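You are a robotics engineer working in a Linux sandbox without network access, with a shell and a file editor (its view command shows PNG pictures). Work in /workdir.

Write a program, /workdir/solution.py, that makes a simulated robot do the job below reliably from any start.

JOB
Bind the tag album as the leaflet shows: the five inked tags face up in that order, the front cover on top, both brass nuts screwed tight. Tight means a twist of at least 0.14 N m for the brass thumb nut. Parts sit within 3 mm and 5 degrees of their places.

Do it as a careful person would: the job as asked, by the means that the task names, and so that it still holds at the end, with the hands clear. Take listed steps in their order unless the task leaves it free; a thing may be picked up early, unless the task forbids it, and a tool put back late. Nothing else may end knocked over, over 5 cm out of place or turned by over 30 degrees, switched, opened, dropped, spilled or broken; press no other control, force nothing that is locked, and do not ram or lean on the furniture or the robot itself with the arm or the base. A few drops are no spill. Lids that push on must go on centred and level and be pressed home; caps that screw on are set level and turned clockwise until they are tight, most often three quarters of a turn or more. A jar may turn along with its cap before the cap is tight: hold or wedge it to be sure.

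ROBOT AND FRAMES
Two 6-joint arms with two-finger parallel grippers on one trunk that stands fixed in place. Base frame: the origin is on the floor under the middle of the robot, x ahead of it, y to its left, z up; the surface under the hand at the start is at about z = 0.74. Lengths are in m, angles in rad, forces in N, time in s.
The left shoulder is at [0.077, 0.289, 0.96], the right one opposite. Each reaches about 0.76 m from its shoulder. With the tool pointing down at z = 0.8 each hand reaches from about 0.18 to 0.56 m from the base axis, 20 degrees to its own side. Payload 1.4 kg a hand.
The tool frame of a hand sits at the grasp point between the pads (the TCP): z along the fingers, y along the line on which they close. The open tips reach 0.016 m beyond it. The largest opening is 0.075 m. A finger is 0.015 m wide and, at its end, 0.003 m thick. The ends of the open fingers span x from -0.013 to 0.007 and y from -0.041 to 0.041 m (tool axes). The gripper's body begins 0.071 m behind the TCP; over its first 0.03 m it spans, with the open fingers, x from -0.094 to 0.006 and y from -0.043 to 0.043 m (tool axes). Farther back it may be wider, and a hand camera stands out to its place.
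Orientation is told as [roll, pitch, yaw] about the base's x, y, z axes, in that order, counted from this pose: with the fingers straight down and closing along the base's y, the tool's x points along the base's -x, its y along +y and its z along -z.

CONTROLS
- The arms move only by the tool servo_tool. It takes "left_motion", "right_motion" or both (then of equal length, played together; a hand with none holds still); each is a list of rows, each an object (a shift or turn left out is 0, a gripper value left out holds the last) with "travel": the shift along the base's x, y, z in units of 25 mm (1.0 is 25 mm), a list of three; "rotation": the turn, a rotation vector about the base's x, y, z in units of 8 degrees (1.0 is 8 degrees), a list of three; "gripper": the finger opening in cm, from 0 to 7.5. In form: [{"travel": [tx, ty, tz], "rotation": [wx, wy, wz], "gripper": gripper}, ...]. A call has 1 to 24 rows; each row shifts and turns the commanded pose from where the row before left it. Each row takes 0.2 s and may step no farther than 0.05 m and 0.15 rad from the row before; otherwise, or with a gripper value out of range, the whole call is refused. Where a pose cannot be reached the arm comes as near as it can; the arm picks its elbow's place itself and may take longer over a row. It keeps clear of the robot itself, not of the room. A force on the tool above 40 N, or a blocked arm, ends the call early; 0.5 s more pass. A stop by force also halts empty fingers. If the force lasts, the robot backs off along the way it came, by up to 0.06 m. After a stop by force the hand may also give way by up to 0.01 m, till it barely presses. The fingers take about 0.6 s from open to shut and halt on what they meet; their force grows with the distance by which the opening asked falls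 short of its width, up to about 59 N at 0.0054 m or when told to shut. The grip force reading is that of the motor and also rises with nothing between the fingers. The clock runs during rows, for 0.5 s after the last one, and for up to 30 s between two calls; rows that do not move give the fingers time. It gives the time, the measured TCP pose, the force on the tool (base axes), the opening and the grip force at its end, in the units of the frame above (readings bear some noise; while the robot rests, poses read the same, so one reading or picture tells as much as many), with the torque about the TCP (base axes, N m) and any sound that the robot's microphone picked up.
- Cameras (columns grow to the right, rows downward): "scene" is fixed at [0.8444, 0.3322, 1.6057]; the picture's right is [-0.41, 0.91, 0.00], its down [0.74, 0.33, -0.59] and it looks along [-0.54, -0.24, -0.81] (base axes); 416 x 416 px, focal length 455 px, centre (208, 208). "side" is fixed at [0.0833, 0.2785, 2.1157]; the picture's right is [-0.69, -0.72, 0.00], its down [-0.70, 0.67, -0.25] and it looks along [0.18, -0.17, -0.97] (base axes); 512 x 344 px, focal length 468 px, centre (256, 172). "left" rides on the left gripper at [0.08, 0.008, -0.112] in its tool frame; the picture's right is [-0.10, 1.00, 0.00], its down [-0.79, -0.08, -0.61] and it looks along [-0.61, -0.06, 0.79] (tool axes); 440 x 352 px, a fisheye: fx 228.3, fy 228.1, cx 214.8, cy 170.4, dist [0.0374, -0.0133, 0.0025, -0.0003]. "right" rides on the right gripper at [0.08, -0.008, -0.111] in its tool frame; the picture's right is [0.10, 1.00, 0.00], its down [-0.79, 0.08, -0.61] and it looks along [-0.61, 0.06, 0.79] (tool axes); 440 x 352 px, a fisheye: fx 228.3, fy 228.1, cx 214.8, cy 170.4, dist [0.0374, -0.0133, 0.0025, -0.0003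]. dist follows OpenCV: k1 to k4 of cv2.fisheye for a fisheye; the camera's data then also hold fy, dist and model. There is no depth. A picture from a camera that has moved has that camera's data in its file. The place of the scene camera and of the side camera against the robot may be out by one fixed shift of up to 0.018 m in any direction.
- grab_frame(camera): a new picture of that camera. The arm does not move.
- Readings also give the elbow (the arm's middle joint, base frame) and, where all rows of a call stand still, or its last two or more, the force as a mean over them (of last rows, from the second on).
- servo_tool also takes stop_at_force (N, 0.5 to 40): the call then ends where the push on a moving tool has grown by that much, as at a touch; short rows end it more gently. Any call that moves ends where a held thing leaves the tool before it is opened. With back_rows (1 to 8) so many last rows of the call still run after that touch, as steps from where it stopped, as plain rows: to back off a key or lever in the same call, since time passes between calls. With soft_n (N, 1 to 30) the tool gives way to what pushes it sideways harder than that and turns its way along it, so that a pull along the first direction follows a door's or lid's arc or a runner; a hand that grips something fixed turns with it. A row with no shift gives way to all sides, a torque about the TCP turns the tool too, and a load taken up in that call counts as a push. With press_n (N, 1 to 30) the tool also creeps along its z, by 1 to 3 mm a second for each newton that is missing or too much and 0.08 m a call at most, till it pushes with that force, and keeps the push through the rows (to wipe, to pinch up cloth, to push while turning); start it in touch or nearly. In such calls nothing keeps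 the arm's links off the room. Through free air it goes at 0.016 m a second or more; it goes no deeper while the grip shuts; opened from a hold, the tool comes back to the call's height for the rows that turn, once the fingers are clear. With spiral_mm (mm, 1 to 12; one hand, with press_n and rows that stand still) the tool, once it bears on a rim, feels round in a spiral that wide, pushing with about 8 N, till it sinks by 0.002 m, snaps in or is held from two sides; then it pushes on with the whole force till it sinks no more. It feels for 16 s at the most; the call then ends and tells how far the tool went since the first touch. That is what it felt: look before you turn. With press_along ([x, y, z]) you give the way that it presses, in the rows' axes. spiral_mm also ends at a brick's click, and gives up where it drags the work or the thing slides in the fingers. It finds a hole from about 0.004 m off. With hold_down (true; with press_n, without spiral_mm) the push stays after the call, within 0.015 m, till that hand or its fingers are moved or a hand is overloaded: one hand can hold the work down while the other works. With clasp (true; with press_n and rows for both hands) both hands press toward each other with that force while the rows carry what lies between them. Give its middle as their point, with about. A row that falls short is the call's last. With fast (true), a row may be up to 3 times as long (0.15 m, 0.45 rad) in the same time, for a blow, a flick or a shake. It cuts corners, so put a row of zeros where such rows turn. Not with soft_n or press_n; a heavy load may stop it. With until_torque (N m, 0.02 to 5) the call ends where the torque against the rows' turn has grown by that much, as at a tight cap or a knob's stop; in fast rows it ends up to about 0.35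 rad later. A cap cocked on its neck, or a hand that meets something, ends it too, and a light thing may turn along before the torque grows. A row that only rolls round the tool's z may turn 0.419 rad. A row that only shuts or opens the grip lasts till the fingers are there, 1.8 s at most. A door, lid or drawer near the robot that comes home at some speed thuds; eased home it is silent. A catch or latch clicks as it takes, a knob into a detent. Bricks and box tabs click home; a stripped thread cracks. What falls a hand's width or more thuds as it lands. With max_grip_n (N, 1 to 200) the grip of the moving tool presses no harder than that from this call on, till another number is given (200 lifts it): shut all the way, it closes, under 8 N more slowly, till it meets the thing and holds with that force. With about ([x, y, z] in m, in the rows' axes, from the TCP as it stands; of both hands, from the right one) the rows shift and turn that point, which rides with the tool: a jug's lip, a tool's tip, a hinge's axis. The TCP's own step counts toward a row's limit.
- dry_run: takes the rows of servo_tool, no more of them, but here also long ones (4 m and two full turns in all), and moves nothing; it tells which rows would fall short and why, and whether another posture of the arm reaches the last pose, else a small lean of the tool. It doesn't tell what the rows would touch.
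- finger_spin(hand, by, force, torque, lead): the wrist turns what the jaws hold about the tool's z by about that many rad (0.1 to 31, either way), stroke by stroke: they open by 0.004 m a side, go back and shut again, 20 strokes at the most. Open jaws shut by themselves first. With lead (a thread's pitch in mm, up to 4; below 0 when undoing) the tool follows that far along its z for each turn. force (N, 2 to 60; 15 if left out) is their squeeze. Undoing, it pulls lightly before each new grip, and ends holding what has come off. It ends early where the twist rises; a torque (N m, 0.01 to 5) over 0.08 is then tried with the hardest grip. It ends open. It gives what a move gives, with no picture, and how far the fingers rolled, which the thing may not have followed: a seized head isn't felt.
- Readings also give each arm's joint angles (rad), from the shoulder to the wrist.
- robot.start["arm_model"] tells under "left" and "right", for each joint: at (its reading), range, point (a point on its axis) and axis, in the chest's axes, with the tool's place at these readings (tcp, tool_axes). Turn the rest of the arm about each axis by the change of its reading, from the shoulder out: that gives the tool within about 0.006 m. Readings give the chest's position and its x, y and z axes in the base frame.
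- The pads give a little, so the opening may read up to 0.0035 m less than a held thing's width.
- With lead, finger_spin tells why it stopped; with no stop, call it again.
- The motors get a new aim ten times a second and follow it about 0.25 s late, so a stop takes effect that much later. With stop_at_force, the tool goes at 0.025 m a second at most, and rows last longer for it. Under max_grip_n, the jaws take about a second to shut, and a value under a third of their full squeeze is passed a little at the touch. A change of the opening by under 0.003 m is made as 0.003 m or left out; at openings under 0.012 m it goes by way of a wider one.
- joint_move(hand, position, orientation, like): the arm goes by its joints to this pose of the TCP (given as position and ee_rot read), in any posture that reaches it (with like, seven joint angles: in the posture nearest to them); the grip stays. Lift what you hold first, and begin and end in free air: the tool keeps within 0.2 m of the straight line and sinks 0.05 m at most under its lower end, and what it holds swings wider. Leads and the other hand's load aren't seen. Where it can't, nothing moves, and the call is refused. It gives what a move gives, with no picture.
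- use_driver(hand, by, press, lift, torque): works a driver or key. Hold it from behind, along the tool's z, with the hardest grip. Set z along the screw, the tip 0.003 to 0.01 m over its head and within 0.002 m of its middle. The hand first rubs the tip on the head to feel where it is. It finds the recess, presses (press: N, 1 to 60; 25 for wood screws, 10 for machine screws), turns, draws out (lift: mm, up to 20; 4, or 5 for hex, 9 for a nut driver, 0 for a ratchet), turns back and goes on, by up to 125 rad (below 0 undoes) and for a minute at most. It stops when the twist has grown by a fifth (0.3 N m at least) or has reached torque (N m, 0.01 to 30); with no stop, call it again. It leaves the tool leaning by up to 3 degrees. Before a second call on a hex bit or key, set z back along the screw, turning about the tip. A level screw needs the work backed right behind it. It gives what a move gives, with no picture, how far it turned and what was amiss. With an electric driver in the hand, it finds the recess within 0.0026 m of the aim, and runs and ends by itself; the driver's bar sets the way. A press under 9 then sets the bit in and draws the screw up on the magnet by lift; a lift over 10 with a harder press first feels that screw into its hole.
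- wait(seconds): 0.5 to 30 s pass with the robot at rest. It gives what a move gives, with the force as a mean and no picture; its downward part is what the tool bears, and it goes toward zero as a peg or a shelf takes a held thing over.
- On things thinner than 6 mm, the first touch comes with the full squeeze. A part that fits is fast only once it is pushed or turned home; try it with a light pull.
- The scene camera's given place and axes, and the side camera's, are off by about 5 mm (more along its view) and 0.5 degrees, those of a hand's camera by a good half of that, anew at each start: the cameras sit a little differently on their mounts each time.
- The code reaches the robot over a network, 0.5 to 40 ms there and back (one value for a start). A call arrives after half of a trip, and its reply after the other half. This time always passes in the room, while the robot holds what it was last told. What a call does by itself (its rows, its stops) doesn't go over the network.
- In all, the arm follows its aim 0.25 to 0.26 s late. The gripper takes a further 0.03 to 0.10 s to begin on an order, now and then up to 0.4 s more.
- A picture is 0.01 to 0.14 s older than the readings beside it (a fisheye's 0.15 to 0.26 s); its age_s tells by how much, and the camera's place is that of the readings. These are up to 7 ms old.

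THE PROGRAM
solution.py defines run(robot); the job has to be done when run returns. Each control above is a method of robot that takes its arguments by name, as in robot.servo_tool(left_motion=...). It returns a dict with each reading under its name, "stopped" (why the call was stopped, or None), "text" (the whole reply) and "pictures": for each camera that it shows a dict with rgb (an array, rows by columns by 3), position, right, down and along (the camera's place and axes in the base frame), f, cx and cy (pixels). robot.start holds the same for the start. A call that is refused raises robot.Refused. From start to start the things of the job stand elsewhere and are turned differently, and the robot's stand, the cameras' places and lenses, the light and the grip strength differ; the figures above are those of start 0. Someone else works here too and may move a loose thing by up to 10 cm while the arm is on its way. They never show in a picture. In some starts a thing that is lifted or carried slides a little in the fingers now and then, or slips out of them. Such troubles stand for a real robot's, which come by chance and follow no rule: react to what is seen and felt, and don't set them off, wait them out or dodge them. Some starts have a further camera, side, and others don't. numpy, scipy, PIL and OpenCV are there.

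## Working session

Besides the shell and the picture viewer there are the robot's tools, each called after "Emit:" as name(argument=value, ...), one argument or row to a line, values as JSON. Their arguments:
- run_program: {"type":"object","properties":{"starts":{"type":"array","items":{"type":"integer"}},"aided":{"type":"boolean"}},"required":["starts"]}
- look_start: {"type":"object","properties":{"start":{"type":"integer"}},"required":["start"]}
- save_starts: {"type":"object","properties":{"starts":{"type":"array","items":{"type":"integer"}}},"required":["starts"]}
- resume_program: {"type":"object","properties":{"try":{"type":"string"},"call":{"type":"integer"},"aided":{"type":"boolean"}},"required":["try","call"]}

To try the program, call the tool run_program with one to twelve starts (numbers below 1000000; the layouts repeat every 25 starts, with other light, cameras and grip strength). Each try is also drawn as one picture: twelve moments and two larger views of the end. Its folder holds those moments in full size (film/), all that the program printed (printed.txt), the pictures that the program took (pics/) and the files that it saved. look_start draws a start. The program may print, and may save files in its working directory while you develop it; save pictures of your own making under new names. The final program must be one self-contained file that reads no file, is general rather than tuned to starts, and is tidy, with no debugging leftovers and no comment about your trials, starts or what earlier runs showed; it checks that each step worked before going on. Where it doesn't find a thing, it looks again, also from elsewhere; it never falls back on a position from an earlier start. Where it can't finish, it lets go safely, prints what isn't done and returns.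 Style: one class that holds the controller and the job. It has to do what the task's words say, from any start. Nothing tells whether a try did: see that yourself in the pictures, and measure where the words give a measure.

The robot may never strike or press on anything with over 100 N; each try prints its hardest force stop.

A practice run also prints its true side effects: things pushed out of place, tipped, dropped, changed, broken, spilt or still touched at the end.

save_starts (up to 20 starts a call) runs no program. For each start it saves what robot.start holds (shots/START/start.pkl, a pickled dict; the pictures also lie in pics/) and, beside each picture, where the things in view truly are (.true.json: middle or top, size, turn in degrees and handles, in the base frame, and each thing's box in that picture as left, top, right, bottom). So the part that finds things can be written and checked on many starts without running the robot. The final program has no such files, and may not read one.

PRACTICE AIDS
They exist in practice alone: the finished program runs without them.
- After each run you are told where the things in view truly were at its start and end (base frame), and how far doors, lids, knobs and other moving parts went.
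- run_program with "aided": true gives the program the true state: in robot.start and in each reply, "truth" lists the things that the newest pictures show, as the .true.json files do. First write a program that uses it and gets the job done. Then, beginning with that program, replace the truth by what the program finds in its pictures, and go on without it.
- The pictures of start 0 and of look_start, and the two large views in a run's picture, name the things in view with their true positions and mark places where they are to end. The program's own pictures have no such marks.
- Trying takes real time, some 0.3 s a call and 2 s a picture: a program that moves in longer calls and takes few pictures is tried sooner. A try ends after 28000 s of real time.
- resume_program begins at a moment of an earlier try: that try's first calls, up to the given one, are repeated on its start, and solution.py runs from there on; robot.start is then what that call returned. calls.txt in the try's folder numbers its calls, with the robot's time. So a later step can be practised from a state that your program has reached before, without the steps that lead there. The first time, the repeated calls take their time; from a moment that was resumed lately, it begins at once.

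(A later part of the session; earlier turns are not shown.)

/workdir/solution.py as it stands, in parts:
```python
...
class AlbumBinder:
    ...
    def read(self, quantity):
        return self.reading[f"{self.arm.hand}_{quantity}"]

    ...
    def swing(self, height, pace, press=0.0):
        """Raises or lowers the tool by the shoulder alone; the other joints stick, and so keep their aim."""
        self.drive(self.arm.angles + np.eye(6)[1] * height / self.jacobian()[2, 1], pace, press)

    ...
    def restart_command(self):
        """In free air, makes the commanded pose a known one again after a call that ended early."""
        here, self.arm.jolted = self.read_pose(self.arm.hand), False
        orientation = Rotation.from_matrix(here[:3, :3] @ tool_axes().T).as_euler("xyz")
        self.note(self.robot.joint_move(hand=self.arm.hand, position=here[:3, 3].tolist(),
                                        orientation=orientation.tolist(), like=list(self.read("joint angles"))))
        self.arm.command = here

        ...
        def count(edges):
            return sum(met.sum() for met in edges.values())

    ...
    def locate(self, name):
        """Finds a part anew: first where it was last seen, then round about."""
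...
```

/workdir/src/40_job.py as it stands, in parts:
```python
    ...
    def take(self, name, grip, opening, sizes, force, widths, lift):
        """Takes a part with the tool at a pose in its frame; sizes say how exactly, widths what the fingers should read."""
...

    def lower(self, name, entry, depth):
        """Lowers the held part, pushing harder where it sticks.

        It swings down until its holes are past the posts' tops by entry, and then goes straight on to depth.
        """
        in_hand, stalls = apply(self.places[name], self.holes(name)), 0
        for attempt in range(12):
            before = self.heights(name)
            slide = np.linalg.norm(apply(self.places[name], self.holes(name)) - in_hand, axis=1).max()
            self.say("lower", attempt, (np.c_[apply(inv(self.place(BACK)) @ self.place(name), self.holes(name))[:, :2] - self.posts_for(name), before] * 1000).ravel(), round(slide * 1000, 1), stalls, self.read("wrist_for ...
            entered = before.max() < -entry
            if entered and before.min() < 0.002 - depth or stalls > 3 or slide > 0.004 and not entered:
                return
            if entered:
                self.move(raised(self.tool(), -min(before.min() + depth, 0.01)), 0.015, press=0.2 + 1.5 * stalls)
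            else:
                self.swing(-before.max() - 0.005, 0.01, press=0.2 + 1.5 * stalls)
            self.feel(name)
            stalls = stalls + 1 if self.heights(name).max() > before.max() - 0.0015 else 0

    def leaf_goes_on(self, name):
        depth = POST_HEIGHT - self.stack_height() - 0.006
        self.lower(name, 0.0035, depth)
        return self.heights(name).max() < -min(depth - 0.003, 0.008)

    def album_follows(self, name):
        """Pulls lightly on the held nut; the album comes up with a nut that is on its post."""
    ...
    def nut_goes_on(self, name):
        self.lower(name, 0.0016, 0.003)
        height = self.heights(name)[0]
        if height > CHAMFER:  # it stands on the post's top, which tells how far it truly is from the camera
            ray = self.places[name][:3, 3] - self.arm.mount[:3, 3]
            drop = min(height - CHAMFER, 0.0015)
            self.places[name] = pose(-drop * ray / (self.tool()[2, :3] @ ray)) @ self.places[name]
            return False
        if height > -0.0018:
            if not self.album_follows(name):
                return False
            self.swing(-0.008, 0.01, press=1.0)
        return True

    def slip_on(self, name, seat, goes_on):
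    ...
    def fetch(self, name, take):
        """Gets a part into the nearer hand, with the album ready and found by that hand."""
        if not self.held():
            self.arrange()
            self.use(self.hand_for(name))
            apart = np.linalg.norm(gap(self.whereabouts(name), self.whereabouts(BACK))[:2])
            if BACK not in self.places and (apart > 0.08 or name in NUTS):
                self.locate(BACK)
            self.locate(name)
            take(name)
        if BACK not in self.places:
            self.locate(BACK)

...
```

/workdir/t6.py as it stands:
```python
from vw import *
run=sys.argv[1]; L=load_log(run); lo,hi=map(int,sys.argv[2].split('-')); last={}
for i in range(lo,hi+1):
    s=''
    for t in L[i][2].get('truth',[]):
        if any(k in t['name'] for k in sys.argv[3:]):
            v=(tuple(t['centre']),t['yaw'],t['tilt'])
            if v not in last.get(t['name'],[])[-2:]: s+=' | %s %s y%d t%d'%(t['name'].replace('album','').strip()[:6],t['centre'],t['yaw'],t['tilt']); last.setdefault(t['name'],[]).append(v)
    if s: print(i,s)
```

```bash
cd /workdir && python - <<'EOF'
def sub(f,a,b):
    s=open(f).read(); assert s.count(a)==1,(f,a,s.count(a)); open(f,'w').write(s.replace(a,b))
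J='src/40_job.py'
sub(J,'''    def lower(self, name, entry, depth):
        """Lowers the held part, pushing harder where it sticks.
''','''    def lower(self, name, entry, depth, pushes):
        """Lowers the held part, with up to so many ever harder pushes where it sticks.
''')
sub(J,'or stalls > 3 or slide','or stalls > pushes or slide')
sub(J,'self.lower(name, 0.0035, depth)','self.lower(name, 0.0035, depth, 3)')
sub(J,'self.lower(name, 0.0016, 0.003)','self.lower(name, 0.0016, 0.003, 2)')
sub(J,'''        if height > -0.0018:
            if not self.album_follows(name):
                return False
            self.swing(-0.008, 0.01, press=1.0)
        return True
''','''        if height < -0.006 or not self.album_follows(name):
            return False
        self.swing(-0.008, 0.01, press=1.0)
        return True
''')
sub(J,'''            self.locate(name)
            take(name)
''','''            self.locate(name)
            self.restart_command()
            take(name)
''')
EOF
python mk.py full.py && python -c "import ast;ast.parse(open('solution.py').read())"; cat n1.py; grep "pull" runs/02[68]_*/notes.txt | head -20
```

```text
from vw import *
S=build()
exec(open('t4.py').read().split('R=[]')[0].split('S=build()')[1])
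import re
for run in sorted(sum((glob.glob('runs/%s*'%a) for a in sys.argv[1:]),[])):
    run=run[5:]; L=load_log(run); cur=''; nut=False
    for l in open(f'runs/{run}/notes.txt'):
        w=l.split()
        if 'nut grip' in l: nut=True; print(run,l.strip())
        if not nut: continue
        i=int(w[0])
        if ' lower ' in l:
            v=re.search(r'\[(.*?)\]',l).group(1).split()
            if w[4]=='0':
                if cur: print(cur)
                b,_,m=restore(S,L,i); n=b.held(); T,B=truth(L[i],n,b.place(n)[:3,3]),truth(L[i],S.BACK)
                d=((S.inv(b.place(S.BACK))@b.place(n))[:3,3]-(S.inv(B)@T)[:3,3])*1000 if T is not None and B is not None else None
                cur='   %d err%s tilt%s'%(i,np.round(d,1) if d is not None else '',[t['tilt'] for t in L[i][2]['truth'] if 'nut' in t['name']])
            cur+=' | '+v[2]+(' (%s %s)'%tuple(v[:2]) if w[4]=='1' else '')
        elif ' pull ' in l:
            z=[x[2][m['hand']+'_position'][2] for x in L[i-3:i+1] if 'left_position' in x[2]]
            cur+=' PULL '+' '.join(w[4:])+' dz%.1f'%((z[-1]-z[0])*1000)
        elif 'nut seen' in l or 'MISHAP' in l: print(cur,'=>',' '.join(w[3:])[:60]); cur=''; nut='MISHAP' in l
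runs/026_start49/notes.txt:314 382s r pull 1.6 [4.6]
runs/026_start49/notes.txt:331 399s r pull 1.7 [3.9]
runs/026_start49/notes.txt:346 415s r pull 1.8 [5.5]
runs/026_start50/notes.txt:341 439s r pull 1.3 [4.9]
runs/026_start50/notes.txt:364 462s r pull 1.1 [4.7]
runs/026_start50/notes.txt:383 482s r pull 0.7 [6.5]
runs/026_start52/notes.txt:322 401s r pull 0.8 [1.3]
runs/026_start53/notes.txt:297 378s r pull 1.4 [7.4]
runs/026_start53/notes.txt:314 396s r pull 1.5 [4.9]
runs/026_start53/notes.txt:329 412s r pull 1.5 [7.8]
runs/026_start53/notes.txt:346 430s r pull -1.2 [-0.9]
runs/026_start54/notes.txt:325 418s r pull 1.3 [6.6]
runs/026_start54/notes.txt:342 435s r pull 1.3 [4.5]
runs/026_start54/notes.txt:359 452s r pull 1.5 [8.2]
runs/026_start58/notes.txt:364 455s r pull 1.4 [6.3]
runs/026_start58/notes.txt:381 473s r pull 1.3 [6.1]
runs/026_start58/notes.txt:400 492s r pull 1.2 [3.3]
runs/026_start58/notes.txt:653 923s r pull 1.3 [6.9]
runs/026_start58/notes.txt:672 943s r pull 1.3 [6.2]
runs/026_start58/notes.txt:695 967s r pull 1.4 [6.4]
```

Emit:
run_program(
  starts=[26,36,41,42,32,35,43,44,27,28,29,31],
  aided=true,
)

```text
start 26: the program ran to its end; ended at 1375 s after 927 calls; force stops 0; side effects: none; picture: runs/029_start26/film.png
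truly, at the start (base frame, m): album back middle [0.489, 0.073, 0.755], turned -8.0 degrees; blue album tag middle [0.488, 0.315, 0.757], turned -90.0 degrees; green album tag middle [0.626, 0.315, 0.757], turned -90.0 degrees; yellow album tag middle [0.488, 0.229, 0.757], turned -90.0 degrees; orange album tag middle [0.488, 0.401, 0.757], turned -90.0 degrees; pink album tag middle [0.491, -0.118, 0.757], turned -79.0 degrees; album front cover middle [0.508, -0.202, 0.758], turned -79.0 degrees; brass thumb nut middle [0.602, -0.102, 0.754], turned 101.0 degrees; brass thumb nut middle [0.616, -0.171, 0.754], turned 101.0 degrees; album tag board middle [0.55, 0.315, 0.748], turned -90.0 degrees
truly, at the end (base frame, m): album back middle [0.423, 0.077, 0.755], turned -82.0 degrees; blue album tag middle [0.422, 0.077, 0.747], turned -82.0 degrees; green album tag middle [0.423, 0.077, 0.749], turned -82.0 degrees; yellow album tag middle [0.422, 0.076, 0.752], turned -82.0 degrees; orange album tag middle [0.422, 0.076, 0.754], turned -82.0 degrees; pink album tag middle [0.422, 0.076, 0.757], turned -82.0 degrees; album front cover middle [0.422, 0.077, 0.76], turned -82.0 degrees; brass thumb nut middle [0.45, 0.099, 0.773], turned 137.0 degrees; brass thumb nut middle [0.387, 0.09, 0.769], turned 109.0 degrees; album tag board middle [0.55, 0.315, 0.748], turned -90.0 degrees; album cover board middle [0.568, -0.191, 0.748], turned -79.0 degrees
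Mishap: the hand does not come to rest at the album back.
Mishap: the album back is not where it was.
Mishap: the album back is no longer where it was.
Mishap: the second nut is not where it was.
Mishap: the fingers missed the second nut.
Mishap: the album back is not where it was.
Mishap: the second nut is no longer where it was.
Mishap: the second nut is no longer where it was.
Mishap: the second nut is no longer where it was.
Mishap: the album back is not where it was.
Not done: second nut.
calls 928 pictures 411 cpu 149

start 36: the program ran to its end; ended at 1312 s after 829 calls; force stops 0; side effects: none; picture: runs/029_start36/film.png
truly, at the start (base frame, m): album back middle [0.465, -0.083, 0.755], turned 97.0 degrees; blue album tag middle [0.342, 0.143, 0.757], turned -88.0 degrees; green album tag middle [0.48, 0.149, 0.757], turned -88.0 degrees; yellow album tag middle [0.346, 0.057, 0.757], turned -88.0 degrees; orange album tag middle [0.338, 0.229, 0.757], turned -88.0 degrees; pink album tag middle [0.348, -0.285, 0.757], turned -94.0 degrees; album front cover middle [0.342, -0.371, 0.758], turned -94.0 degrees; brass thumb nut middle [0.446, -0.294, 0.754], turned 54.0 degrees; brass thumb nut middle [0.455, -0.368, 0.754], turned 86.0 degrees; album tag board middle [0.404, 0.146, 0.748], turned -88.0 degrees; album cover board middle [0.404, -0.375, 0.748], turned -94.0 degrees; album leaflet middle [0.699, -0.141, 0.873], turned -102.0 degrees
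truly, at the end (base frame, m): album back middle [0.381, -0.071, 0.755], turned -93.0 degrees; blue album tag middle [0.381, -0.07, 0.747], turned -93.0 degrees; green album tag middle [0.382, -0.07, 0.749], turned -93.0 degrees; yellow album tag middle [0.381, -0.07, 0.752], turned -93.0 degrees; orange album tag middle [0.381, -0.07, 0.754], turned -93.0 degrees; pink album tag middle [0.381, -0.07, 0.757], turned -93.0 degrees; album front cover middle [0.381, -0.07, 0.76], turned -93.0 degrees; brass thumb nut middle [0.412, -0.054, 0.769], turned 77.0 degrees; brass thumb nut middle [0.348, -0.051, 0.769], turned 98.0 degrees; album cover board middle [0.404, -0.375, 0.748], turned -94.0 degrees; album tag board middle [0.404, 0.146, 0.748], turned -88.0 degrees
The album is bound and both nuts are tight.
calls 830 pictures 357 cpu 100

start 41: the program ran to its end; ended at 1304 s after 830 calls; force stops 0; side effects: none; picture: runs/029_start41/film.png
truly, at the start (base frame, m): album back middle [0.314, -0.032, 0.755], turned -13.0 degrees; blue album tag middle [0.298, 0.26, 0.757], turned -116.0 degrees; green album tag middle [0.421, 0.198, 0.757], turned -116.0 degrees; yellow album tag middle [0.259, 0.183, 0.757], turned -116.0 degrees; orange album tag middle [0.336, 0.337, 0.757], turned -116.0 degrees; pink album tag middle [0.32, -0.182, 0.757], turned -86.0 degrees; album front cover middle [0.327, -0.268, 0.758], turned -86.0 degrees; brass thumb nut middle [0.432, -0.18, 0.754], turned 94.0 degrees; brass thumb nut middle [0.437, -0.25, 0.754], turned 94.0 degrees; album tag board middle [0.353, 0.232, 0.748], turned -116.0 degrees; album cover board middle [0.388, -0.264, 0.748], turned -86.0 degrees; album leaflet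 middle [0.661, -0.107, 0.873], turned -95.0 degrees
truly, at the end (base frame, m): album back middle [0.377, -0.014, 0.755], turned -107.0 degrees; blue album tag middle [0.377, -0.014, 0.747], turned -106.0 degrees; green album tag middle [0.377, -0.014, 0.749], turned -106.0 degrees; yellow album tag middle [0.377, -0.014, 0.752], turned -106.0 degrees; orange album tag middle [0.376, -0.014, 0.754], turned -107.0 degrees; pink album tag middle [0.376, -0.014, 0.757], turned -107.0 degrees; album front cover middle [0.377, -0.014, 0.76], turned -107.0 degrees; brass thumb nut middle [0.411, -0.005, 0.769], turned 101.0 degrees; brass thumb nut middle [0.349, 0.013, 0.769], turned 72.0 degrees; album cover board middle [0.388, -0.264, 0.748], turned -86.0 degrees; album tag board middle [0.353, 0.232, 0.748], turned -116.0 degrees
The album is bound and both nuts are tight.
calls 831 pictures 361 cpu 112

start 42: the program ran to its end; ended at 1326 s after 855 calls; force stops 0; side effects: none; picture: runs/029_start42/film.png
truly, at the start (base frame, m): album back middle [0.434, -0.054, 0.755], turned -76.0 degrees; blue album tag middle [0.348, 0.246, 0.757], turned -99.0 degrees; green album tag middle [0.485, 0.225, 0.757], turned -99.0 degrees; yellow album tag middle [0.335, 0.161, 0.757], turned -99.0 degrees; orange album tag middle [0.362, 0.331, 0.757], turned -99.0 degrees; pink album tag middle [0.338, -0.199, 0.757], turned -90.0 degrees; album front cover middle [0.338, -0.285, 0.758], turned -90.0 degrees; brass thumb nut middle [0.45, -0.205, 0.754], turned 90.0 degrees; brass thumb nut middle [0.45, -0.275, 0.754], turned 90.0 degrees; album tag board middle [0.41, 0.236, 0.748], turned -99.0 degrees; album cover board middle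 [0.4, -0.285, 0.748], turned -90.0 degrees; album leaflet middle [0.697, -0.127, 0.873], turned -83.0 degrees
truly, at the end (base frame, m): album back middle [0.366, -0.032, 0.755], turned -100.0 degrees; blue album tag middle [0.366, -0.032, 0.747], turned -100.0 degrees; green album tag middle [0.366, -0.032, 0.749], turned -99.0 degrees; yellow album tag middle [0.366, -0.032, 0.752], turned -100.0 degrees; orange album tag middle [0.366, -0.031, 0.754], turned -100.0 degrees; pink album tag middle [0.366, -0.031, 0.757], turned -100.0 degrees; album front cover middle [0.366, -0.031, 0.76], turned -100.0 degrees; brass thumb nut middle [0.335, -0.008, 0.769], turned 77.0 degrees; brass thumb nut middle [0.398, -0.019, 0.769], turned 71.0 degrees; album cover board middle [0.4, -0.285, 0.748], turned -90.0 degrees; album tag board middle [0.41, 0.236, 0.748], turned -99.0 degrees
The album is bound and both nuts are tight.
calls 856 pictures 373 cpu 114

start 32: the program ran to its end; ended at 1183 s after 752 calls; force stops 0; side effects: none; picture: runs/029_start32/film.png
truly, at the start (base frame, m): album back middle [0.495, -0.047, 0.755], turned 106.0 degrees; blue album tag middle [0.509, 0.211, 0.757], turned -89.0 degrees; green album tag middle [0.647, 0.213, 0.757], turned -89.0 degrees; yellow album tag middle [0.51, 0.125, 0.757], turned -89.0 degrees; orange album tag middle [0.507, 0.297, 0.757], turned -89.0 degrees; pink album tag middle [0.523, -0.247, 0.757], turned -87.0 degrees; album front cover middle [0.527, -0.333, 0.758], turned -87.0 degrees; brass thumb nut middle [0.635, -0.248, 0.754], turned 93.0 degrees; brass thumb nut middle [0.638, -0.318, 0.754], turned 93.0 degrees; album tag board middle [0.571, 0.212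, 0.748], turned -89.0 degrees; album cover board middle [0.589, -0.33, 0.748], turned -87.0 degrees
truly, at the end (base frame, m): album back middle [0.603, -0.316, 0.768], turned -115.0 degrees; blue album tag middle [0.603, -0.317, 0.76], turned -115.0 degrees; green album tag middle [0.603, -0.316, 0.763], turned -115.0 degrees; yellow album tag middle [0.603, -0.316, 0.765], turned -115.0 degrees; orange album tag middle [0.603, -0.316, 0.767], turned -115.0 degrees; pink album tag middle [0.603, -0.315, 0.77], turned -115.0 degrees; album front cover middle [0.604, -0.314, 0.773], turned -115.0 degrees; brass thumb nut middle [0.581, -0.283, 0.778], turned 63.0 degrees; brass thumb nut middle [0.64, -0.309, 0.783], turned 105.0 degrees; album cover board middle [0.589, -0.33, 0.748], turned -87.0 degrees; album tag board middle [0.571, 0.212, 0.748], turned -89.0 degrees
Mishap: the hand does not come to rest at the album back.
Mishap: the album back is not where it was.
Mishap: the album back is no longer where it was.
Mishap: the album back is not where it was.
Mishap: the album back is no longer where it was.
Mishap: the album back is no longer where it was.
Mishap: the album back is nowhere to be seen.
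Mishap: the album back is no longer where it was.
Mishap: the album back is no longer where it was.
Mishap: the album back is no longer where it was.
Not done: second nut.
calls 753 pictures 335 cpu 130

start 35: the program ran to its end; ended at 1268 s after 809 calls; force stops 0; side effects: none; picture: runs/029_start35/film.png
truly, at the start (base frame, m): album back middle [0.338, 0.039, 0.755], turned 64.0 degrees; blue album tag middle [0.35, 0.258, 0.757], turned -86.0 degrees; green album tag middle [0.487, 0.269, 0.757], turned -86.0 degrees; yellow album tag middle [0.356, 0.172, 0.757], turned -86.0 degrees; orange album tag middle [0.343, 0.344, 0.757], turned -86.0 degrees; pink album tag middle [0.358, -0.155, 0.757], turned -87.0 degrees; album front cover middle [0.363, -0.241, 0.758], turned -87.0 degrees; brass thumb nut middle [0.485, -0.159, 0.754], turned -46.0 degrees; brass thumb nut middle [0.474, -0.225, 0.754], turned 93.0 degrees; album tag board middle [0.411, 0.263, 0.748], turned -86.0 degrees; album cover board middle [0.425, -0.238, 0.748], turned -87.0 degrees; album leaflet middle [0.689, 0.007, 0.873], turned -93.0 degrees
truly, at the end (base frame, m): album back middle [0.365, -0.001, 0.755], turned -122.0 degrees; blue album tag middle [0.366, -0.001, 0.747], turned -122.0 degrees; green album tag middle [0.365, -0.001, 0.749], turned -122.0 degrees; yellow album tag middle [0.365, -0.001, 0.752], turned -122.0 degrees; orange album tag middle [0.365, -0.001, 0.754], turned -122.0 degrees; pink album tag middle [0.365, -0.001, 0.757], turned -122.0 degrees; album front cover middle [0.365, -0.001, 0.76], turned -122.0 degrees; brass thumb nut middle [0.4, -0.002, 0.769], turned -111.0 degrees; brass thumb nut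 middle [0.346, 0.032, 0.769], turned 63.0 degrees; album cover board middle [0.425, -0.238, 0.748], turned -87.0 degrees; album tag board middle [0.411, 0.263, 0.748], turned -86.0 degrees
The album is bound and both nuts are tight.
calls 810 pictures 349 cpu 105

start 43: the program ran to its end; ended at 1326 s after 862 calls; force stops 0; side effects: none; picture: runs/029_start43/film.png
truly, at the start (base frame, m): album back middle [0.342, -0.051, 0.755], turned -43.0 degrees; blue album tag middle [0.35, 0.251, 0.757], turned -93.0 degrees; green album tag middle [0.488, 0.244, 0.757], turned -93.0 degrees; yellow album tag middle [0.346, 0.165, 0.757], turned -93.0 degrees; orange album tag middle [0.355, 0.337, 0.757], turned -93.0 degrees; pink album tag middle [0.37, -0.192, 0.757], turned -98.0 degrees; album front cover middle [0.357, -0.277, 0.758], turned -98.0 degrees; brass thumb nut middle [0.48, -0.214, 0.754], turned 82.0 degrees; brass thumb nut middle [0.47, -0.283, 0.754], turned 82.0 degrees; album cover board middle [0.419, -0.286, 0.748], turned -98.0 degrees; album tag board middle [0.412, 0.248, 0.748], turned -93.0 degrees; album leaflet middle [0.743, 0.004, 0.873], turned -94.0 degrees
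truly, at the end (base frame, m): album back middle [0.371, -0.034, 0.755], turned -153.0 degrees; blue album tag middle [0.372, -0.034, 0.747], turned -152.0 degrees; green album tag middle [0.371, -0.034, 0.749], turned -152.0 degrees; yellow album tag middle [0.371, -0.034, 0.752], turned -152.0 degrees; orange album tag middle [0.371, -0.034, 0.754], turned -152.0 degrees; pink album tag middle [0.371, -0.034, 0.757], turned -152.0 degrees; album front cover middle [0.372, -0.034, 0.76], turned -153.0 degrees; brass thumb nut middle [0.372, 0.004, 0.769], turned 3.0 degrees; brass thumb nut middle [0.401, -0.053, 0.769], turned 28.0 degrees; album cover board middle [0.419, -0.286, 0.748], turned -98.0 degrees; album tag board middle [0.412, 0.248, 0.748], turned -93.0 degrees
The album is bound and both nuts are tight.
calls 863 pictures 374 cpu 107

start 44: the program ran to its end; ended at 1530 s after 1026 calls; force stops 0; side effects: none; picture: runs/029_start44/film.png
truly, at the start (base frame, m): album back middle [0.352, -0.068, 0.755], turned 43.0 degrees; blue album tag middle [0.346, 0.245, 0.757], turned -101.0 degrees; green album tag middle [0.481, 0.219, 0.757], turned -101.0 degrees; yellow album tag middle [0.33, 0.161, 0.757], turned -101.0 degrees; orange album tag middle [0.362, 0.329, 0.757], turned -101.0 degrees; pink album tag middle [0.383, -0.2, 0.757], turned -88.0 degrees; album front cover middle [0.387, -0.286, 0.758], turned -88.0 degrees; brass thumb nut middle [0.496, -0.202, 0.754], turned 92.0 degrees; brass thumb nut middle [0.499, -0.272, 0.754], turned 92.0 degrees; album cover board middle [0.449, -0.284, 0.748], turned -88.0 degrees; album tag board middle [0.407, 0.233, 0.748], turned -101.0 degrees
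truly, at the end (base frame, m): album back middle [0.362, -0.031, 0.755], turned -94.0 degrees; blue album tag middle [0.362, -0.031, 0.747], turned -94.0 degrees; green album tag middle [0.362, -0.031, 0.749], turned -94.0 degrees; yellow album tag middle [0.362, -0.031, 0.752], turned -94.0 degrees; orange album tag middle [0.362, -0.031, 0.754], turned -94.0 degrees; pink album tag middle [0.362, -0.031, 0.757], turned -94.0 degrees; album front cover middle [0.361, -0.031, 0.76], turned -94.0 degrees; brass thumb nut middle [0.329, -0.01, 0.769], turned 75.0 degrees; brass thumb nut middle [0.393, -0.015, 0.769], turned 71.0 degrees; album cover board middle [0.449, -0.284, 0.748], turned -88.0 degrees; album tag board middle [0.407, 0.233, 0.748], turned -101.0 degrees
The album is bound and both nuts are tight.
calls 1027 pictures 454 cpu 124

start 27: the program ran to its end; ended at 1297 s after 859 calls; force stops 0; side effects: none; picture: runs/029_start27/film.png
truly, at the start (base frame, m): album back middle [0.394, 0.023, 0.755], turned -46.0 degrees; blue album tag middle [0.36, 0.294, 0.757], turned -103.0 degrees; green album tag middle [0.495, 0.263, 0.757], turned -103.0 degrees; yellow album tag middle [0.341, 0.21, 0.757], turned -103.0 degrees; orange album tag middle [0.379, 0.378, 0.757], turned -103.0 degrees; pink album tag middle [0.359, -0.132, 0.757], turned -97.0 degrees; album front cover middle [0.348, -0.217, 0.758], turned -97.0 degrees; brass thumb nut middle [0.469, -0.152, 0.754], turned 83.0 degrees; brass thumb nut middle [0.46, -0.222, 0.754], turned 83.0 degrees; album cover board middle [0.41, -0.225, 0.748], turned -97.0 degrees; album tag board middle [0.421, 0.28, 0.748], turned -103.0 degrees; album leaflet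 middle [0.714, 0.013, 0.873], turned -90.0 degrees
truly, at the end (base frame, m): album back middle [0.377, 0.029, 0.755], turned -116.0 degrees; blue album tag middle [0.377, 0.029, 0.747], turned -116.0 degrees; green album tag middle [0.377, 0.029, 0.749], turned -116.0 degrees; yellow album tag middle [0.377, 0.03, 0.752], turned -116.0 degrees; orange album tag middle [0.377, 0.03, 0.754], turned -116.0 degrees; pink album tag middle [0.377, 0.03, 0.757], turned -116.0 degrees; album front cover middle [0.377, 0.03, 0.76], turned -116.0 degrees; brass thumb nut middle [0.355, 0.06, 0.769], turned 50.0 degrees; brass thumb nut middle [0.412, 0.032, 0.769], turned 36.0 degrees; album tag board middle [0.421, 0.28, 0.748], turned -103.0 degrees; album cover board middle [0.41, -0.225, 0.748], turned -97.0 degrees
The album is bound and both nuts are tight.
calls 860 pictures 374 cpu 107

start 28: the program ran to its end; ended at 1370 s after 893 calls; force stops 0; side effects: none; picture: runs/029_start28/film.png
truly, at the start (base frame, m): album back middle [0.485, 0.03, 0.755], turned -139.0 degrees; blue album tag middle [0.35, 0.269, 0.757], turned -92.0 degrees; green album tag middle [0.488, 0.263, 0.757], turned -92.0 degrees; yellow album tag middle [0.346, 0.183, 0.757], turned -92.0 degrees; orange album tag middle [0.353, 0.355, 0.757], turned -92.0 degrees; pink album tag middle [0.365, -0.101, 0.757], turned -96.0 degrees; album front cover middle [0.355, -0.186, 0.758], turned -96.0 degrees; brass thumb nut middle [0.475, -0.119, 0.754], turned 84.0 degrees; brass thumb nut middle [0.468, -0.188, 0.754], turned 84.0 degrees; album tag board middle [0.412, 0.267, 0.748], turned -92.0 degrees; album cover board middle [0.417, -0.193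, 0.748], turned -96.0 degrees; album leaflet middle [0.736, 0.136, 0.873], turned -96.0 degrees
truly, at the end (base frame, m): album back middle [0.369, 0.05, 0.755], turned -111.0 degrees; blue album tag middle [0.37, 0.049, 0.747], turned -111.0 degrees; green album tag middle [0.37, 0.049, 0.749], turned -111.0 degrees; yellow album tag middle [0.369, 0.049, 0.752], turned -111.0 degrees; orange album tag middle [0.37, 0.05, 0.754], turned -111.0 degrees; pink album tag middle [0.37, 0.05, 0.757], turned -111.0 degrees; album front cover middle [0.369, 0.05, 0.76], turned -111.0 degrees; brass thumb nut middle [0.404, 0.056, 0.769], turned 38.0 degrees; brass thumb nut middle [0.344, 0.079, 0.769], turned 61.0 degrees; album tag board middle [0.412, 0.267, 0.748], turned -92.0 degrees; album cover board middle [0.417, -0.193, 0.748], turned -96.0 degrees
The album is bound and both nuts are tight.
calls 894 pictures 390 cpu 105

start 29: the program ran to its end; ended at 1332 s after 844 calls; force stops 0; side effects: none; picture: runs/029_start29/film.png
truly, at the start (base frame, m): album back middle [0.462, -0.103, 0.755], turned 89.0 degrees; blue album tag middle [0.44, 0.213, 0.757], turned -88.0 degrees; green album tag middle [0.578, 0.217, 0.757], turned -88.0 degrees; yellow album tag middle [0.443, 0.127, 0.757], turned -88.0 degrees; orange album tag middle [0.438, 0.299, 0.757], turned -88.0 degrees; pink album tag middle [0.416, -0.256, 0.757], turned -85.0 degrees; album front cover middle [0.424, -0.342, 0.758], turned -85.0 degrees; brass thumb nut middle [0.515, -0.24, 0.754], turned -104.0 degrees; brass thumb nut middle [0.531, -0.306, 0.754], turned 80.0 degrees; album cover board middle [0.486, -0.336, 0.748], turned -85.0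 degrees; album tag board middle [0.502, 0.215, 0.748], turned -88.0 degrees
truly, at the end (base frame, m): album back middle [0.371, -0.032, 0.755], turned -140.0 degrees; blue album tag middle [0.372, -0.032, 0.747], turned -140.0 degrees; green album tag middle [0.371, -0.032, 0.749], turned -140.0 degrees; yellow album tag middle [0.371, -0.032, 0.752], turned -140.0 degrees; orange album tag middle [0.371, -0.032, 0.754], turned -140.0 degrees; pink album tag middle [0.371, -0.032, 0.757], turned -140.0 degrees; album front cover middle [0.371, -0.031, 0.76], turned -140.0 degrees; brass thumb nut middle [0.404, -0.043, 0.769], turned -148.0 degrees; brass thumb nut middle [0.363, 0.006, 0.769], turned 42.0 degrees; album cover board middle [0.486, -0.336, 0.748], turned -85.0 degrees; album tag board middle [0.502, 0.215, 0.748], turned -88.0 degrees
Mishap: the second nut is not where it was.
The album is bound and both nuts are tight.
calls 845 pictures 367 cpu 107

start 31: the program ran to its end; ended at 1320 s after 854 calls; force stops 0; side effects: none; picture: runs/029_start31/film.png
truly, at the start (base frame, m): album back middle [0.321, 0.014, 0.755], turned 68.0 degrees; blue album tag middle [0.31, 0.25, 0.757], turned -90.0 degrees; green album tag middle [0.448, 0.249, 0.757], turned -90.0 degrees; yellow album tag middle [0.31, 0.164, 0.757], turned -90.0 degrees; orange album tag middle [0.311, 0.336, 0.757], turned -90.0 degrees; pink album tag middle [0.335, -0.188, 0.757], turned -89.0 degrees; album front cover middle [0.336, -0.274, 0.758], turned -89.0 degrees; brass thumb nut middle [0.447, -0.193, 0.754], turned 91.0 degrees; brass thumb nut middle [0.448, -0.263, 0.754], turned 91.0 degrees; album tag board middle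 [0.372, 0.25, 0.748], turned -90.0 degrees; album leaflet middle [0.664, 0.106, 0.873], turned -77.0 degrees; album cover board middle [0.398, -0.274, 0.748], turned -89.0 degrees
truly, at the end (base frame, m): album back middle [0.392, -0.044, 0.755], turned -119.0 degrees; blue album tag middle [0.392, -0.044, 0.747], turned -119.0 degrees; green album tag middle [0.392, -0.043, 0.749], turned -118.0 degrees; yellow album tag middle [0.392, -0.043, 0.752], turned -119.0 degrees; orange album tag middle [0.392, -0.043, 0.754], turned -119.0 degrees; pink album tag middle [0.392, -0.043, 0.757], turned -119.0 degrees; album front cover middle [0.392, -0.043, 0.76], turned -119.0 degrees; brass thumb nut middle [0.427, -0.042, 0.769], turned 61.0 degrees; brass thumb nut middle [0.371, -0.012, 0.769], turned 63.0 degrees; album tag board middle [0.372, 0.25, 0.748], turned -90.0 degrees; album cover board middle [0.398, -0.274, 0.748], turned -89.0 degrees
The album is bound and both nuts are tight.
calls 855 pictures 372 cpu 111
```

```bash
cd /workdir && export OMP_NUM_THREADS=1 && python n1.py 029
```

```text
029_start26 275 350s r nut grip 0.45
   295 err[-1.  -0.7  1.6] tilt[0, 1] | 5.6 | 2. (0.4 1.) | 2. | 2.1 | 2.1
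   318 err[0.9 0.8 0.7] tilt[0, 1] | 5.7 | -1.9 (0.4 0.6) PULL -1.9 [-1.6] dz0.5 => nut seen 0.7916666666666666 [-34.1 18. 33.3]
029_start26 598 871s r nut grip 0.55
   620 err[-0.5 -1.6  0.8] tilt[0, 0] | 5.8 | 1.6 (1. 1.2) | 1.6 | 1.6 | 1.6
   633 err[0.4 0.6 0. ] tilt[0, 0] | 5. | -2.2 (0.5 0.5) PULL -2.2 [-0.5] dz0.9 => MISHAP the hand does not come to rest at the album back
 => MISHAP the album back is not where it was
 => MISHAP the album back is no longer where it was
029_start26 687 992s r nut grip 0.62
 => MISHAP the second nut is not where it was
029_start26 726 1041s r nut grip 0.35
 => MISHAP the fingers missed the second nut
029_start26 748 1077s l nut grip 0.25
 => MISHAP the album back is not where it was
 => MISHAP the second nut is no longer where it was
 => MISHAP the second nut is no longer where it was
 => MISHAP the second nut is no longer where it was
029_start26 908 1346s l nut grip 0.25
 => MISHAP the album back is not where it was
029_start27 291 364s r nut grip 0.25
   311 err[-1.  -0.8  1.3] tilt[0, 0] | 5.3 | 1.7 (0.9 0.8) | 1.7 | 1.8 | 1.8
   322 err[-0.4  0.3  0.1] tilt[0, 0] | 5.1 | -1.7 (-0.3 0.1) PULL -1.7 [-1.4] dz2.4 => nut seen 0.6666666666666666 [-34.1 18.3 33.7]
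029_start27 583 834s r nut grip 0.25
   615 err[-0.2 -0.5  0.6] tilt[0, 1] | 6.6 | -1.6 (-0.6 -0.7) PULL -1.6 [-1.5] dz1.9 => nut seen 0.625 [30.1 18. 32.9]
029_start28 313 398s r nut grip 0.25
   337 err[-1.7 -0.7  2.1] tilt[0, 1] | 6.1 | 2.2 (0.8 0.8) | 2.2 | 2.4 | 2.2
   350 err[-0.   0.3  0.2] tilt[0, 1] | 7.2 | -2.4 (-1.4 0.6) PULL -2.4 [-2.3] dz0.3 => nut seen 0.6666666666666666 [-34.1 18.2 33. ]
029_start28 612 894s r nut grip 0.25
   642 err[-0.4 -1.   1.6] tilt[1, 0] | 4.6 | -1.4 (-0.7 -0.7) | -1.4 | -1.4 | -1.3 PULL -1.3 [-1.2] dz0.5 => nut seen 0.5833333333333334 [30. 18. 32.7]
029_start29 300 402s r nut grip 0.25
   322 err[-0.4  0.2  0.8] tilt[0, 1] | 4.8 | -2.2 (-0.3 -0.1) PULL -2.2 [-2.2] dz2.6 => nut seen 0.5416666666666666 [-34.2 18.2 32.7]
029_start29 570 853s r nut grip 0.25
 => MISHAP the second nut is not where it was
029_start29 584 878s r nut grip 0.25
   604 err[0.6 0.3 0. ] tilt[1, 0] | 6. | -2.4 (0.1 -0.1) PULL -2.4 [-2.3] dz1.1 => nut seen 0.5833333333333334 [30. 18. 32.6]
029_start31 336 434s r nut grip 0.25
   354 err[-0.7 -0.1  0.5] tilt[0, 2] | 6.5 | -1.3 (-0.5 -0.6) | -1.4 | -1.7 PULL -1.7 [-2.5] dz4.0 => nut seen 0.7083333333333334 [-34. 18.2 33. ]
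029_start31 585 860s r nut grip 0.25
   611 err[-1.3 -1.   1.1] tilt[1, 0] | 4.1 | 1.8 (0.2 0.5) | 1.8 | 1.8 | 1.8
   624 err[-1.  -0.4  0.1] tilt[1, 0] | 7.1 | -2.1 (-0.1 -0.3) PULL -2.1 [-1.5] dz0.4 => nut seen 0.5 [30.5 17.6 32. ]
029_start32 276 369s r nut grip 0.45
   298 err[0.5 0.4 0.9] tilt[0, 0] | 4.9 | -2. (-0. -0.1) PULL -2.0 [-3.2] dz1.6 => nut seen 0.875 [-33.9 18. 32.6]
029_start32 532 803s r nut grip 0.45
   556 err[ 0.3 -0.7  0.2] tilt[0, 0] | 5.2 | -2.4 (0.9 -0.2) PULL -2.4 [-0.2] dz2.6 => MISHAP the hand does not come to rest at the album back
 => MISHAP the album back is not where it was
 => MISHAP the album back is no longer where it was
 => MISHAP the album back is not where it was
 => MISHAP the album back is no longer where it was
 => MISHAP the album back is no longer where it was
 => MISHAP the album back is nowhere to be seen
 => MISHAP the album back is no longer where it was
 => MISHAP the album back is no longer where it was
 => MISHAP the album back is no longer where it was
029_start35 308 389s r nut grip 0.25
   326 err[ 0.7 -0.2  0.5] tilt[0, 1] | 6.5 | -2.1 (-0.1 0.) PULL -2.1 [-2.5] dz0.1 => nut seen 0.7083333333333334 [-34.1 18.3 32.7]
029_start35 557 824s r nut grip 0.25
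   577 err[ 1.   0.1 -0. ] tilt[1, 0] | 7. | -0.4 (-0.3 -0.6) | -2.6 PULL -2.6 [-1.1] dz2.4 => nut seen 0.4583333333333333 [30.4 17.6 32.2]
029_start36 293 402s r nut grip 0.25
   313 err[-0.4 -0.6  0.8] tilt[0, 1] | 4.8 | -2.7 (-0.1 -0.5) PULL -2.7 [-2.8] dz1.8 => nut seen 0.625 [-34.2 18.1 32.5]
029_start36 556 845s r nut grip 0.25
   576 err[-0.3  0.1  0.1] tilt[1, 0] | 5.1 | -2.3 (-0.1 -0.2) PULL -2.3 [-2.2] dz1.3 => nut seen 0.5416666666666666 [30. 18. 32.6]
029_start41 296 395s r nut grip 0.25
   318 err[ 0.6  0.8 -0.4] tilt[0, 1] | 6.6 | -3.1 (0.6 0.8) PULL -3.1 [-2.9] dz4.8 => nut seen 0.5833333333333334 [-34.2 18.3 32.9]
029_start41 544 822s r nut grip 0.25
   566 err[-0.7 -0.9  0.1] tilt[1, 0] | 5.1 | -2.3 (-0. -0.2) PULL -2.3 [-1.5] dz0.4 => nut seen 0.5 [30.2 17.9 31.9]
029_start42 293 380s r nut grip 0.25
   313 err[-1.   0.1  1.1] tilt[1, 0] | 5.1 | -2.1 (-0.5 -0.6) PULL -2.1 [-2.1] dz5.1 => nut seen 0.625 [-34.1 18.1 32.6]
029_start42 589 863s r nut grip 0.25
   613 err[-0.3 -0.4  0.2] tilt[0, 1] | 7.2 | -2.2 (-0.1 -0.3) PULL -2.2 [-2.1] dz2.3 => nut seen 0.5 [30.1 18. 32.6]
029_start43 307 391s r nut grip 0.25
   327 err[-1.3 -1.3  1.8] tilt[1, 0] | 5.8 | 2.6 (1.2 1.1) | 2.6 | 2.5 | 2.6
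   340 err[-0.2 -0.6  0.8] tilt[1, 0] | 4.8 | -2.5 (-0.1 -0.2) PULL -2.5 [-2.5] dz3.5 => nut seen 0.5833333333333334 [-33.8 18. 33.1]
029_start43 610 882s r nut grip 0.25
   628 err[ 0.2 -0.6  0.4] tilt[0, 1] | 6.4 | -2. (-0.1 -0.3) PULL -2.0 [-1.1] dz0.9 => nut seen 0.5416666666666666 [30.4 17.7 32. ]
029_start44 328 427s r nut grip 0.25
   348 err[-1.  -1.   1.3] tilt[2, 0] | 6.3 | -1.8 (-0.4 -0.5) PULL -1.8 [-1.5] dz3.8 => nut seen 0.625 [-34.2 18.2 33.1]
029_start44 750 1063s r nut grip 0.25
   774 err[ 1.   0.8 -0.4] tilt[0, 1] | 5.6 | -0.9 (-0.1 -0.2) | -2.8 PULL -2.8 [-2.6] dz1.2 => nut seen 0.5416666666666666 [30.2 17.9 32.9]
```

```bash
cd /workdir && export OMP_NUM_THREADS=1 && awk '$1>=550 && $1<=640' runs/029_start32/notes.txt | cut -c1-170 | head -70; python t6.py 029_start32 552-620 back nut
```

```text
554 826s r refit album back 61 61 69
556 828s r settle 0 0.8 [-0.  -0.4  0.8  1.5 -0.7 -2.5]
556 828s r lower 0 [2.  1.7 5.2] 0.0 0 [0.9, 0.1, 0.4]
558 830s r lower 1 [ 0.9 -0.2 -2.4] 0.1 0 [-1.2, -2.5, 3.7]
563 838s r pull -2.4 [-0.2]
566 841s r refit album back 14 61 68
566 841s r settle 0 3.94 [  0.2   1.7   7.8  35.7 -82.6  35.3]
568 844s r refit album back 25 51 63
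568 844s r MISHAP the hand does not come to rest at the album back
571 848s r refit second nut 3 5 7
571 848s r refit album back 5 6 56
571 848s r lost album back 5 48
571 848s r try album back 0.35 46 0.41
571 848s r try album back 0.35 32 0.09
571 848s r MISHAP the album back is not where it was
581 866s r try album back 0.38 49 0.53
581 866s r try album back 0.38 44 0.39
583 870s r try album back 0.36 45 0.31
583 870s r try album back 0.36 50 0.48
583 870s r try album back 0.35 42 0.4
583 870s r try album back 0.35 30 0.47
583 870s r MISHAP the album back is no longer where it was
589 885s r try right board 0.38 31 1.0
589 885s r try album back 0.34 15 0.8
589 885s r try album back 0.34 6 0.5
591 888s r try album back 0.48 40 0.7
591 888s r signs 26
591 888s r shift 1 0.3 -2.220446049250313e-16 [-0.  0.]
593 891s r refit album back 43 57 86
595 894s r refit album back 38 46 64
597 896s r refit album back 9 24 54
597 896s r lost album back 24 54
597 896s r try album back 0.42 42 0.12
597 896s r try album back 0.42 23 0.17
597 896s r MISHAP the album back is not where it was
601 902s r try right board 0.47 43 1.0
601 902s r try album back 0.44 37 0.59
601 902s r try album back 0.44 42 0.36
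603 904s r try album back 0.46 37 0.59
603 904s r try album back 0.46 42 0.4
605 908s r try album back 0.48 36 0.5
605 908s r try album back 0.48 38 0.39
607 911s r try album back 0.48 55 0.27
607 911s r try album back 0.48 54 0.33
609 914s r try album back 0.47 31 0.23
609 914s r try album back 0.47 37 0.24
611 918s r try album back 0.42 38 0.45
611 918s r try album back 0.42 49 0.18
611 918s r MISHAP the album back is no longer where it was
614 923s r try right board 0.41 51 0.98
614 923s r try album back 0.47 35 0.57
614 923s r try album back 0.47 38 0.32
614 923s r try second nut 0.6 18 0.89
616 927s r try album back 0.46 26 0.69
616 927s r signs 16
618 930s r refit second nut 0 0 7
618 930s r refit album back 35 48 67
620 934s r refit album back 10 23 37
622 937s r refit second nut 0 0 15
622 937s r lost second nut 0 15
622 937s r refit album back 45 44 59
622 937s r try second nut 0.69 24 0.79
624 941s r refit album back 9 10 19
624 941s r calibrate [-0.1  0.   0.2] 0.1
626 945s r try right board 0.5 43 1.0
626 945s r try album back 0.45 37 0.38
626 945s r try album back 0.45 39 0.51
628 948s r try album back 0.45 37 0.54
628 948s r try album back 0.45 39 0.44
630 951s r try album back 0.47 36 0.53
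552  | back [0.435, -0.09, 0.755] y-94 t0 | brass  [0.403, -0.069, 0.769] y83 t0 | brass  [0.463, -0.074, 0.815] y123 t1
553  | brass  [0.465, -0.073, 0.79] y124 t1
554  | brass  [0.403, -0.069, 0.769] y83 t0
555  | brass  [0.468, -0.072, 0.781] y124 t0
557  | back [0.434, -0.09, 0.755] y-94 t0 | brass  [0.402, -0.07, 0.769] y84 t0 | brass  [0.465, -0.074, 0.773] y124 t0
559  | back [0.436, -0.089, 0.757] y-93 t1 | brass  [0.402, -0.07, 0.769] y84 t1 | brass  [0.466, -0.073, 0.775] y124 t1
560  | brass  [0.403, -0.07, 0.769] y84 t1 | brass  [0.466, -0.073, 0.776] y124 t1
561  | back [0.436, -0.089, 0.757] y-93 t2 | brass  [0.403, -0.069, 0.77] y84 t2 | brass  [0.467, -0.073, 0.777] y124 t2
562  | back [0.437, -0.089, 0.758] y-93 t3 | brass  [0.404, -0.069, 0.771] y84 t3 | brass  [0.467, -0.073, 0.778] y124 t3
564  | back [0.437, -0.09, 0.766] y-91 t10 | brass  [0.402, -0.072, 0.776] y87 t10 | brass  [0.465, -0.074, 0.79] y126 t10
565  | back [0.438, -0.088, 0.762] y-89 t6 | brass  [0.403, -0.071, 0.773] y88 t6 | brass  [0.466, -0.071, 0.784] y129 t6
567  | back [0.439, -0.088, 0.767] y-87 t11 | brass  [0.402, -0.072, 0.776] y90 t11 | brass  [0.465, -0.071, 0.791] y131 t11
569  | back [0.442, -0.088, 0.799] y-81 t24 | brass  [0.403, -0.076, 0.803] y96 t24 | brass  [0.461, -0.072, 0.83] y135 t24
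570  | back [0.444, -0.085, 0.803] y-80 t30 | brass  [0.405, -0.074, 0.804] y97 t30 | brass  [0.461, -0.072, 0.836] y134 t30
572  | back [0.381, -0.118, 0.815] y-84 t10 | brass  [0.344, -0.105, 0.825] y94 t10 | brass  [0.407, -0.099, 0.839] y135 t10
574  | back [0.398, -0.131, 0.846] y-88 t7 | brass  [0.363, -0.115, 0.857] y89 t7 | brass  [0.426, -0.114, 0.868] y130 t7
576  | back [0.277, -0.132, 0.85] y-77 t10 | brass  [0.238, -0.123, 0.859] y101 t10 | brass  [0.299, -0.11, 0.874] y142 t10
578  | back [0.36, -0.042, 0.845] y-74 t8 | brass  [0.321, -0.035, 0.855] y104 t8 | brass  [0.382, -0.018, 0.868] y145 t8
580  | back [0.338, -0.217, 0.849] y-98 t9 | brass  [0.305, -0.195, 0.859] y80 t9 | brass  [0.367, -0.205, 0.872] y121 t9
582  | back [0.456, -0.132, 0.843] y-91 t8 | brass  [0.422, -0.114, 0.854] y86 t8 | brass  [0.485, -0.117, 0.866] y127 t8
584  | back [0.601, -0.318, 0.775] y-116 t4 | brass  [0.577, -0.287, 0.787] y62 t4 | brass  [0.634, -0.315, 0.796] y104 t4
585  | back [0.603, -0.319, 0.768] y-116 t4 | brass  [0.582, -0.287, 0.783] y62 t4 | brass  [0.639, -0.316, 0.783] y104 t4
586  | back [0.603, -0.317, 0.768] y-115 t7 | brass  [0.581, -0.285, 0.781] y63 t7 | brass  [0.639, -0.312, 0.783] y105 t7
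587  | back [0.603, -0.316, 0.768] y-115 t10 | brass  [0.581, -0.283, 0.778] y63 t10 | brass  [0.64, -0.309, 0.783] y105 t10
```

```bash
cd /workdir && export OMP_NUM_THREADS=1 && python vw.py 029_start32 556-580 -s 2 -b 130,60,330,230 -c 4
```

```text
(no output)
```

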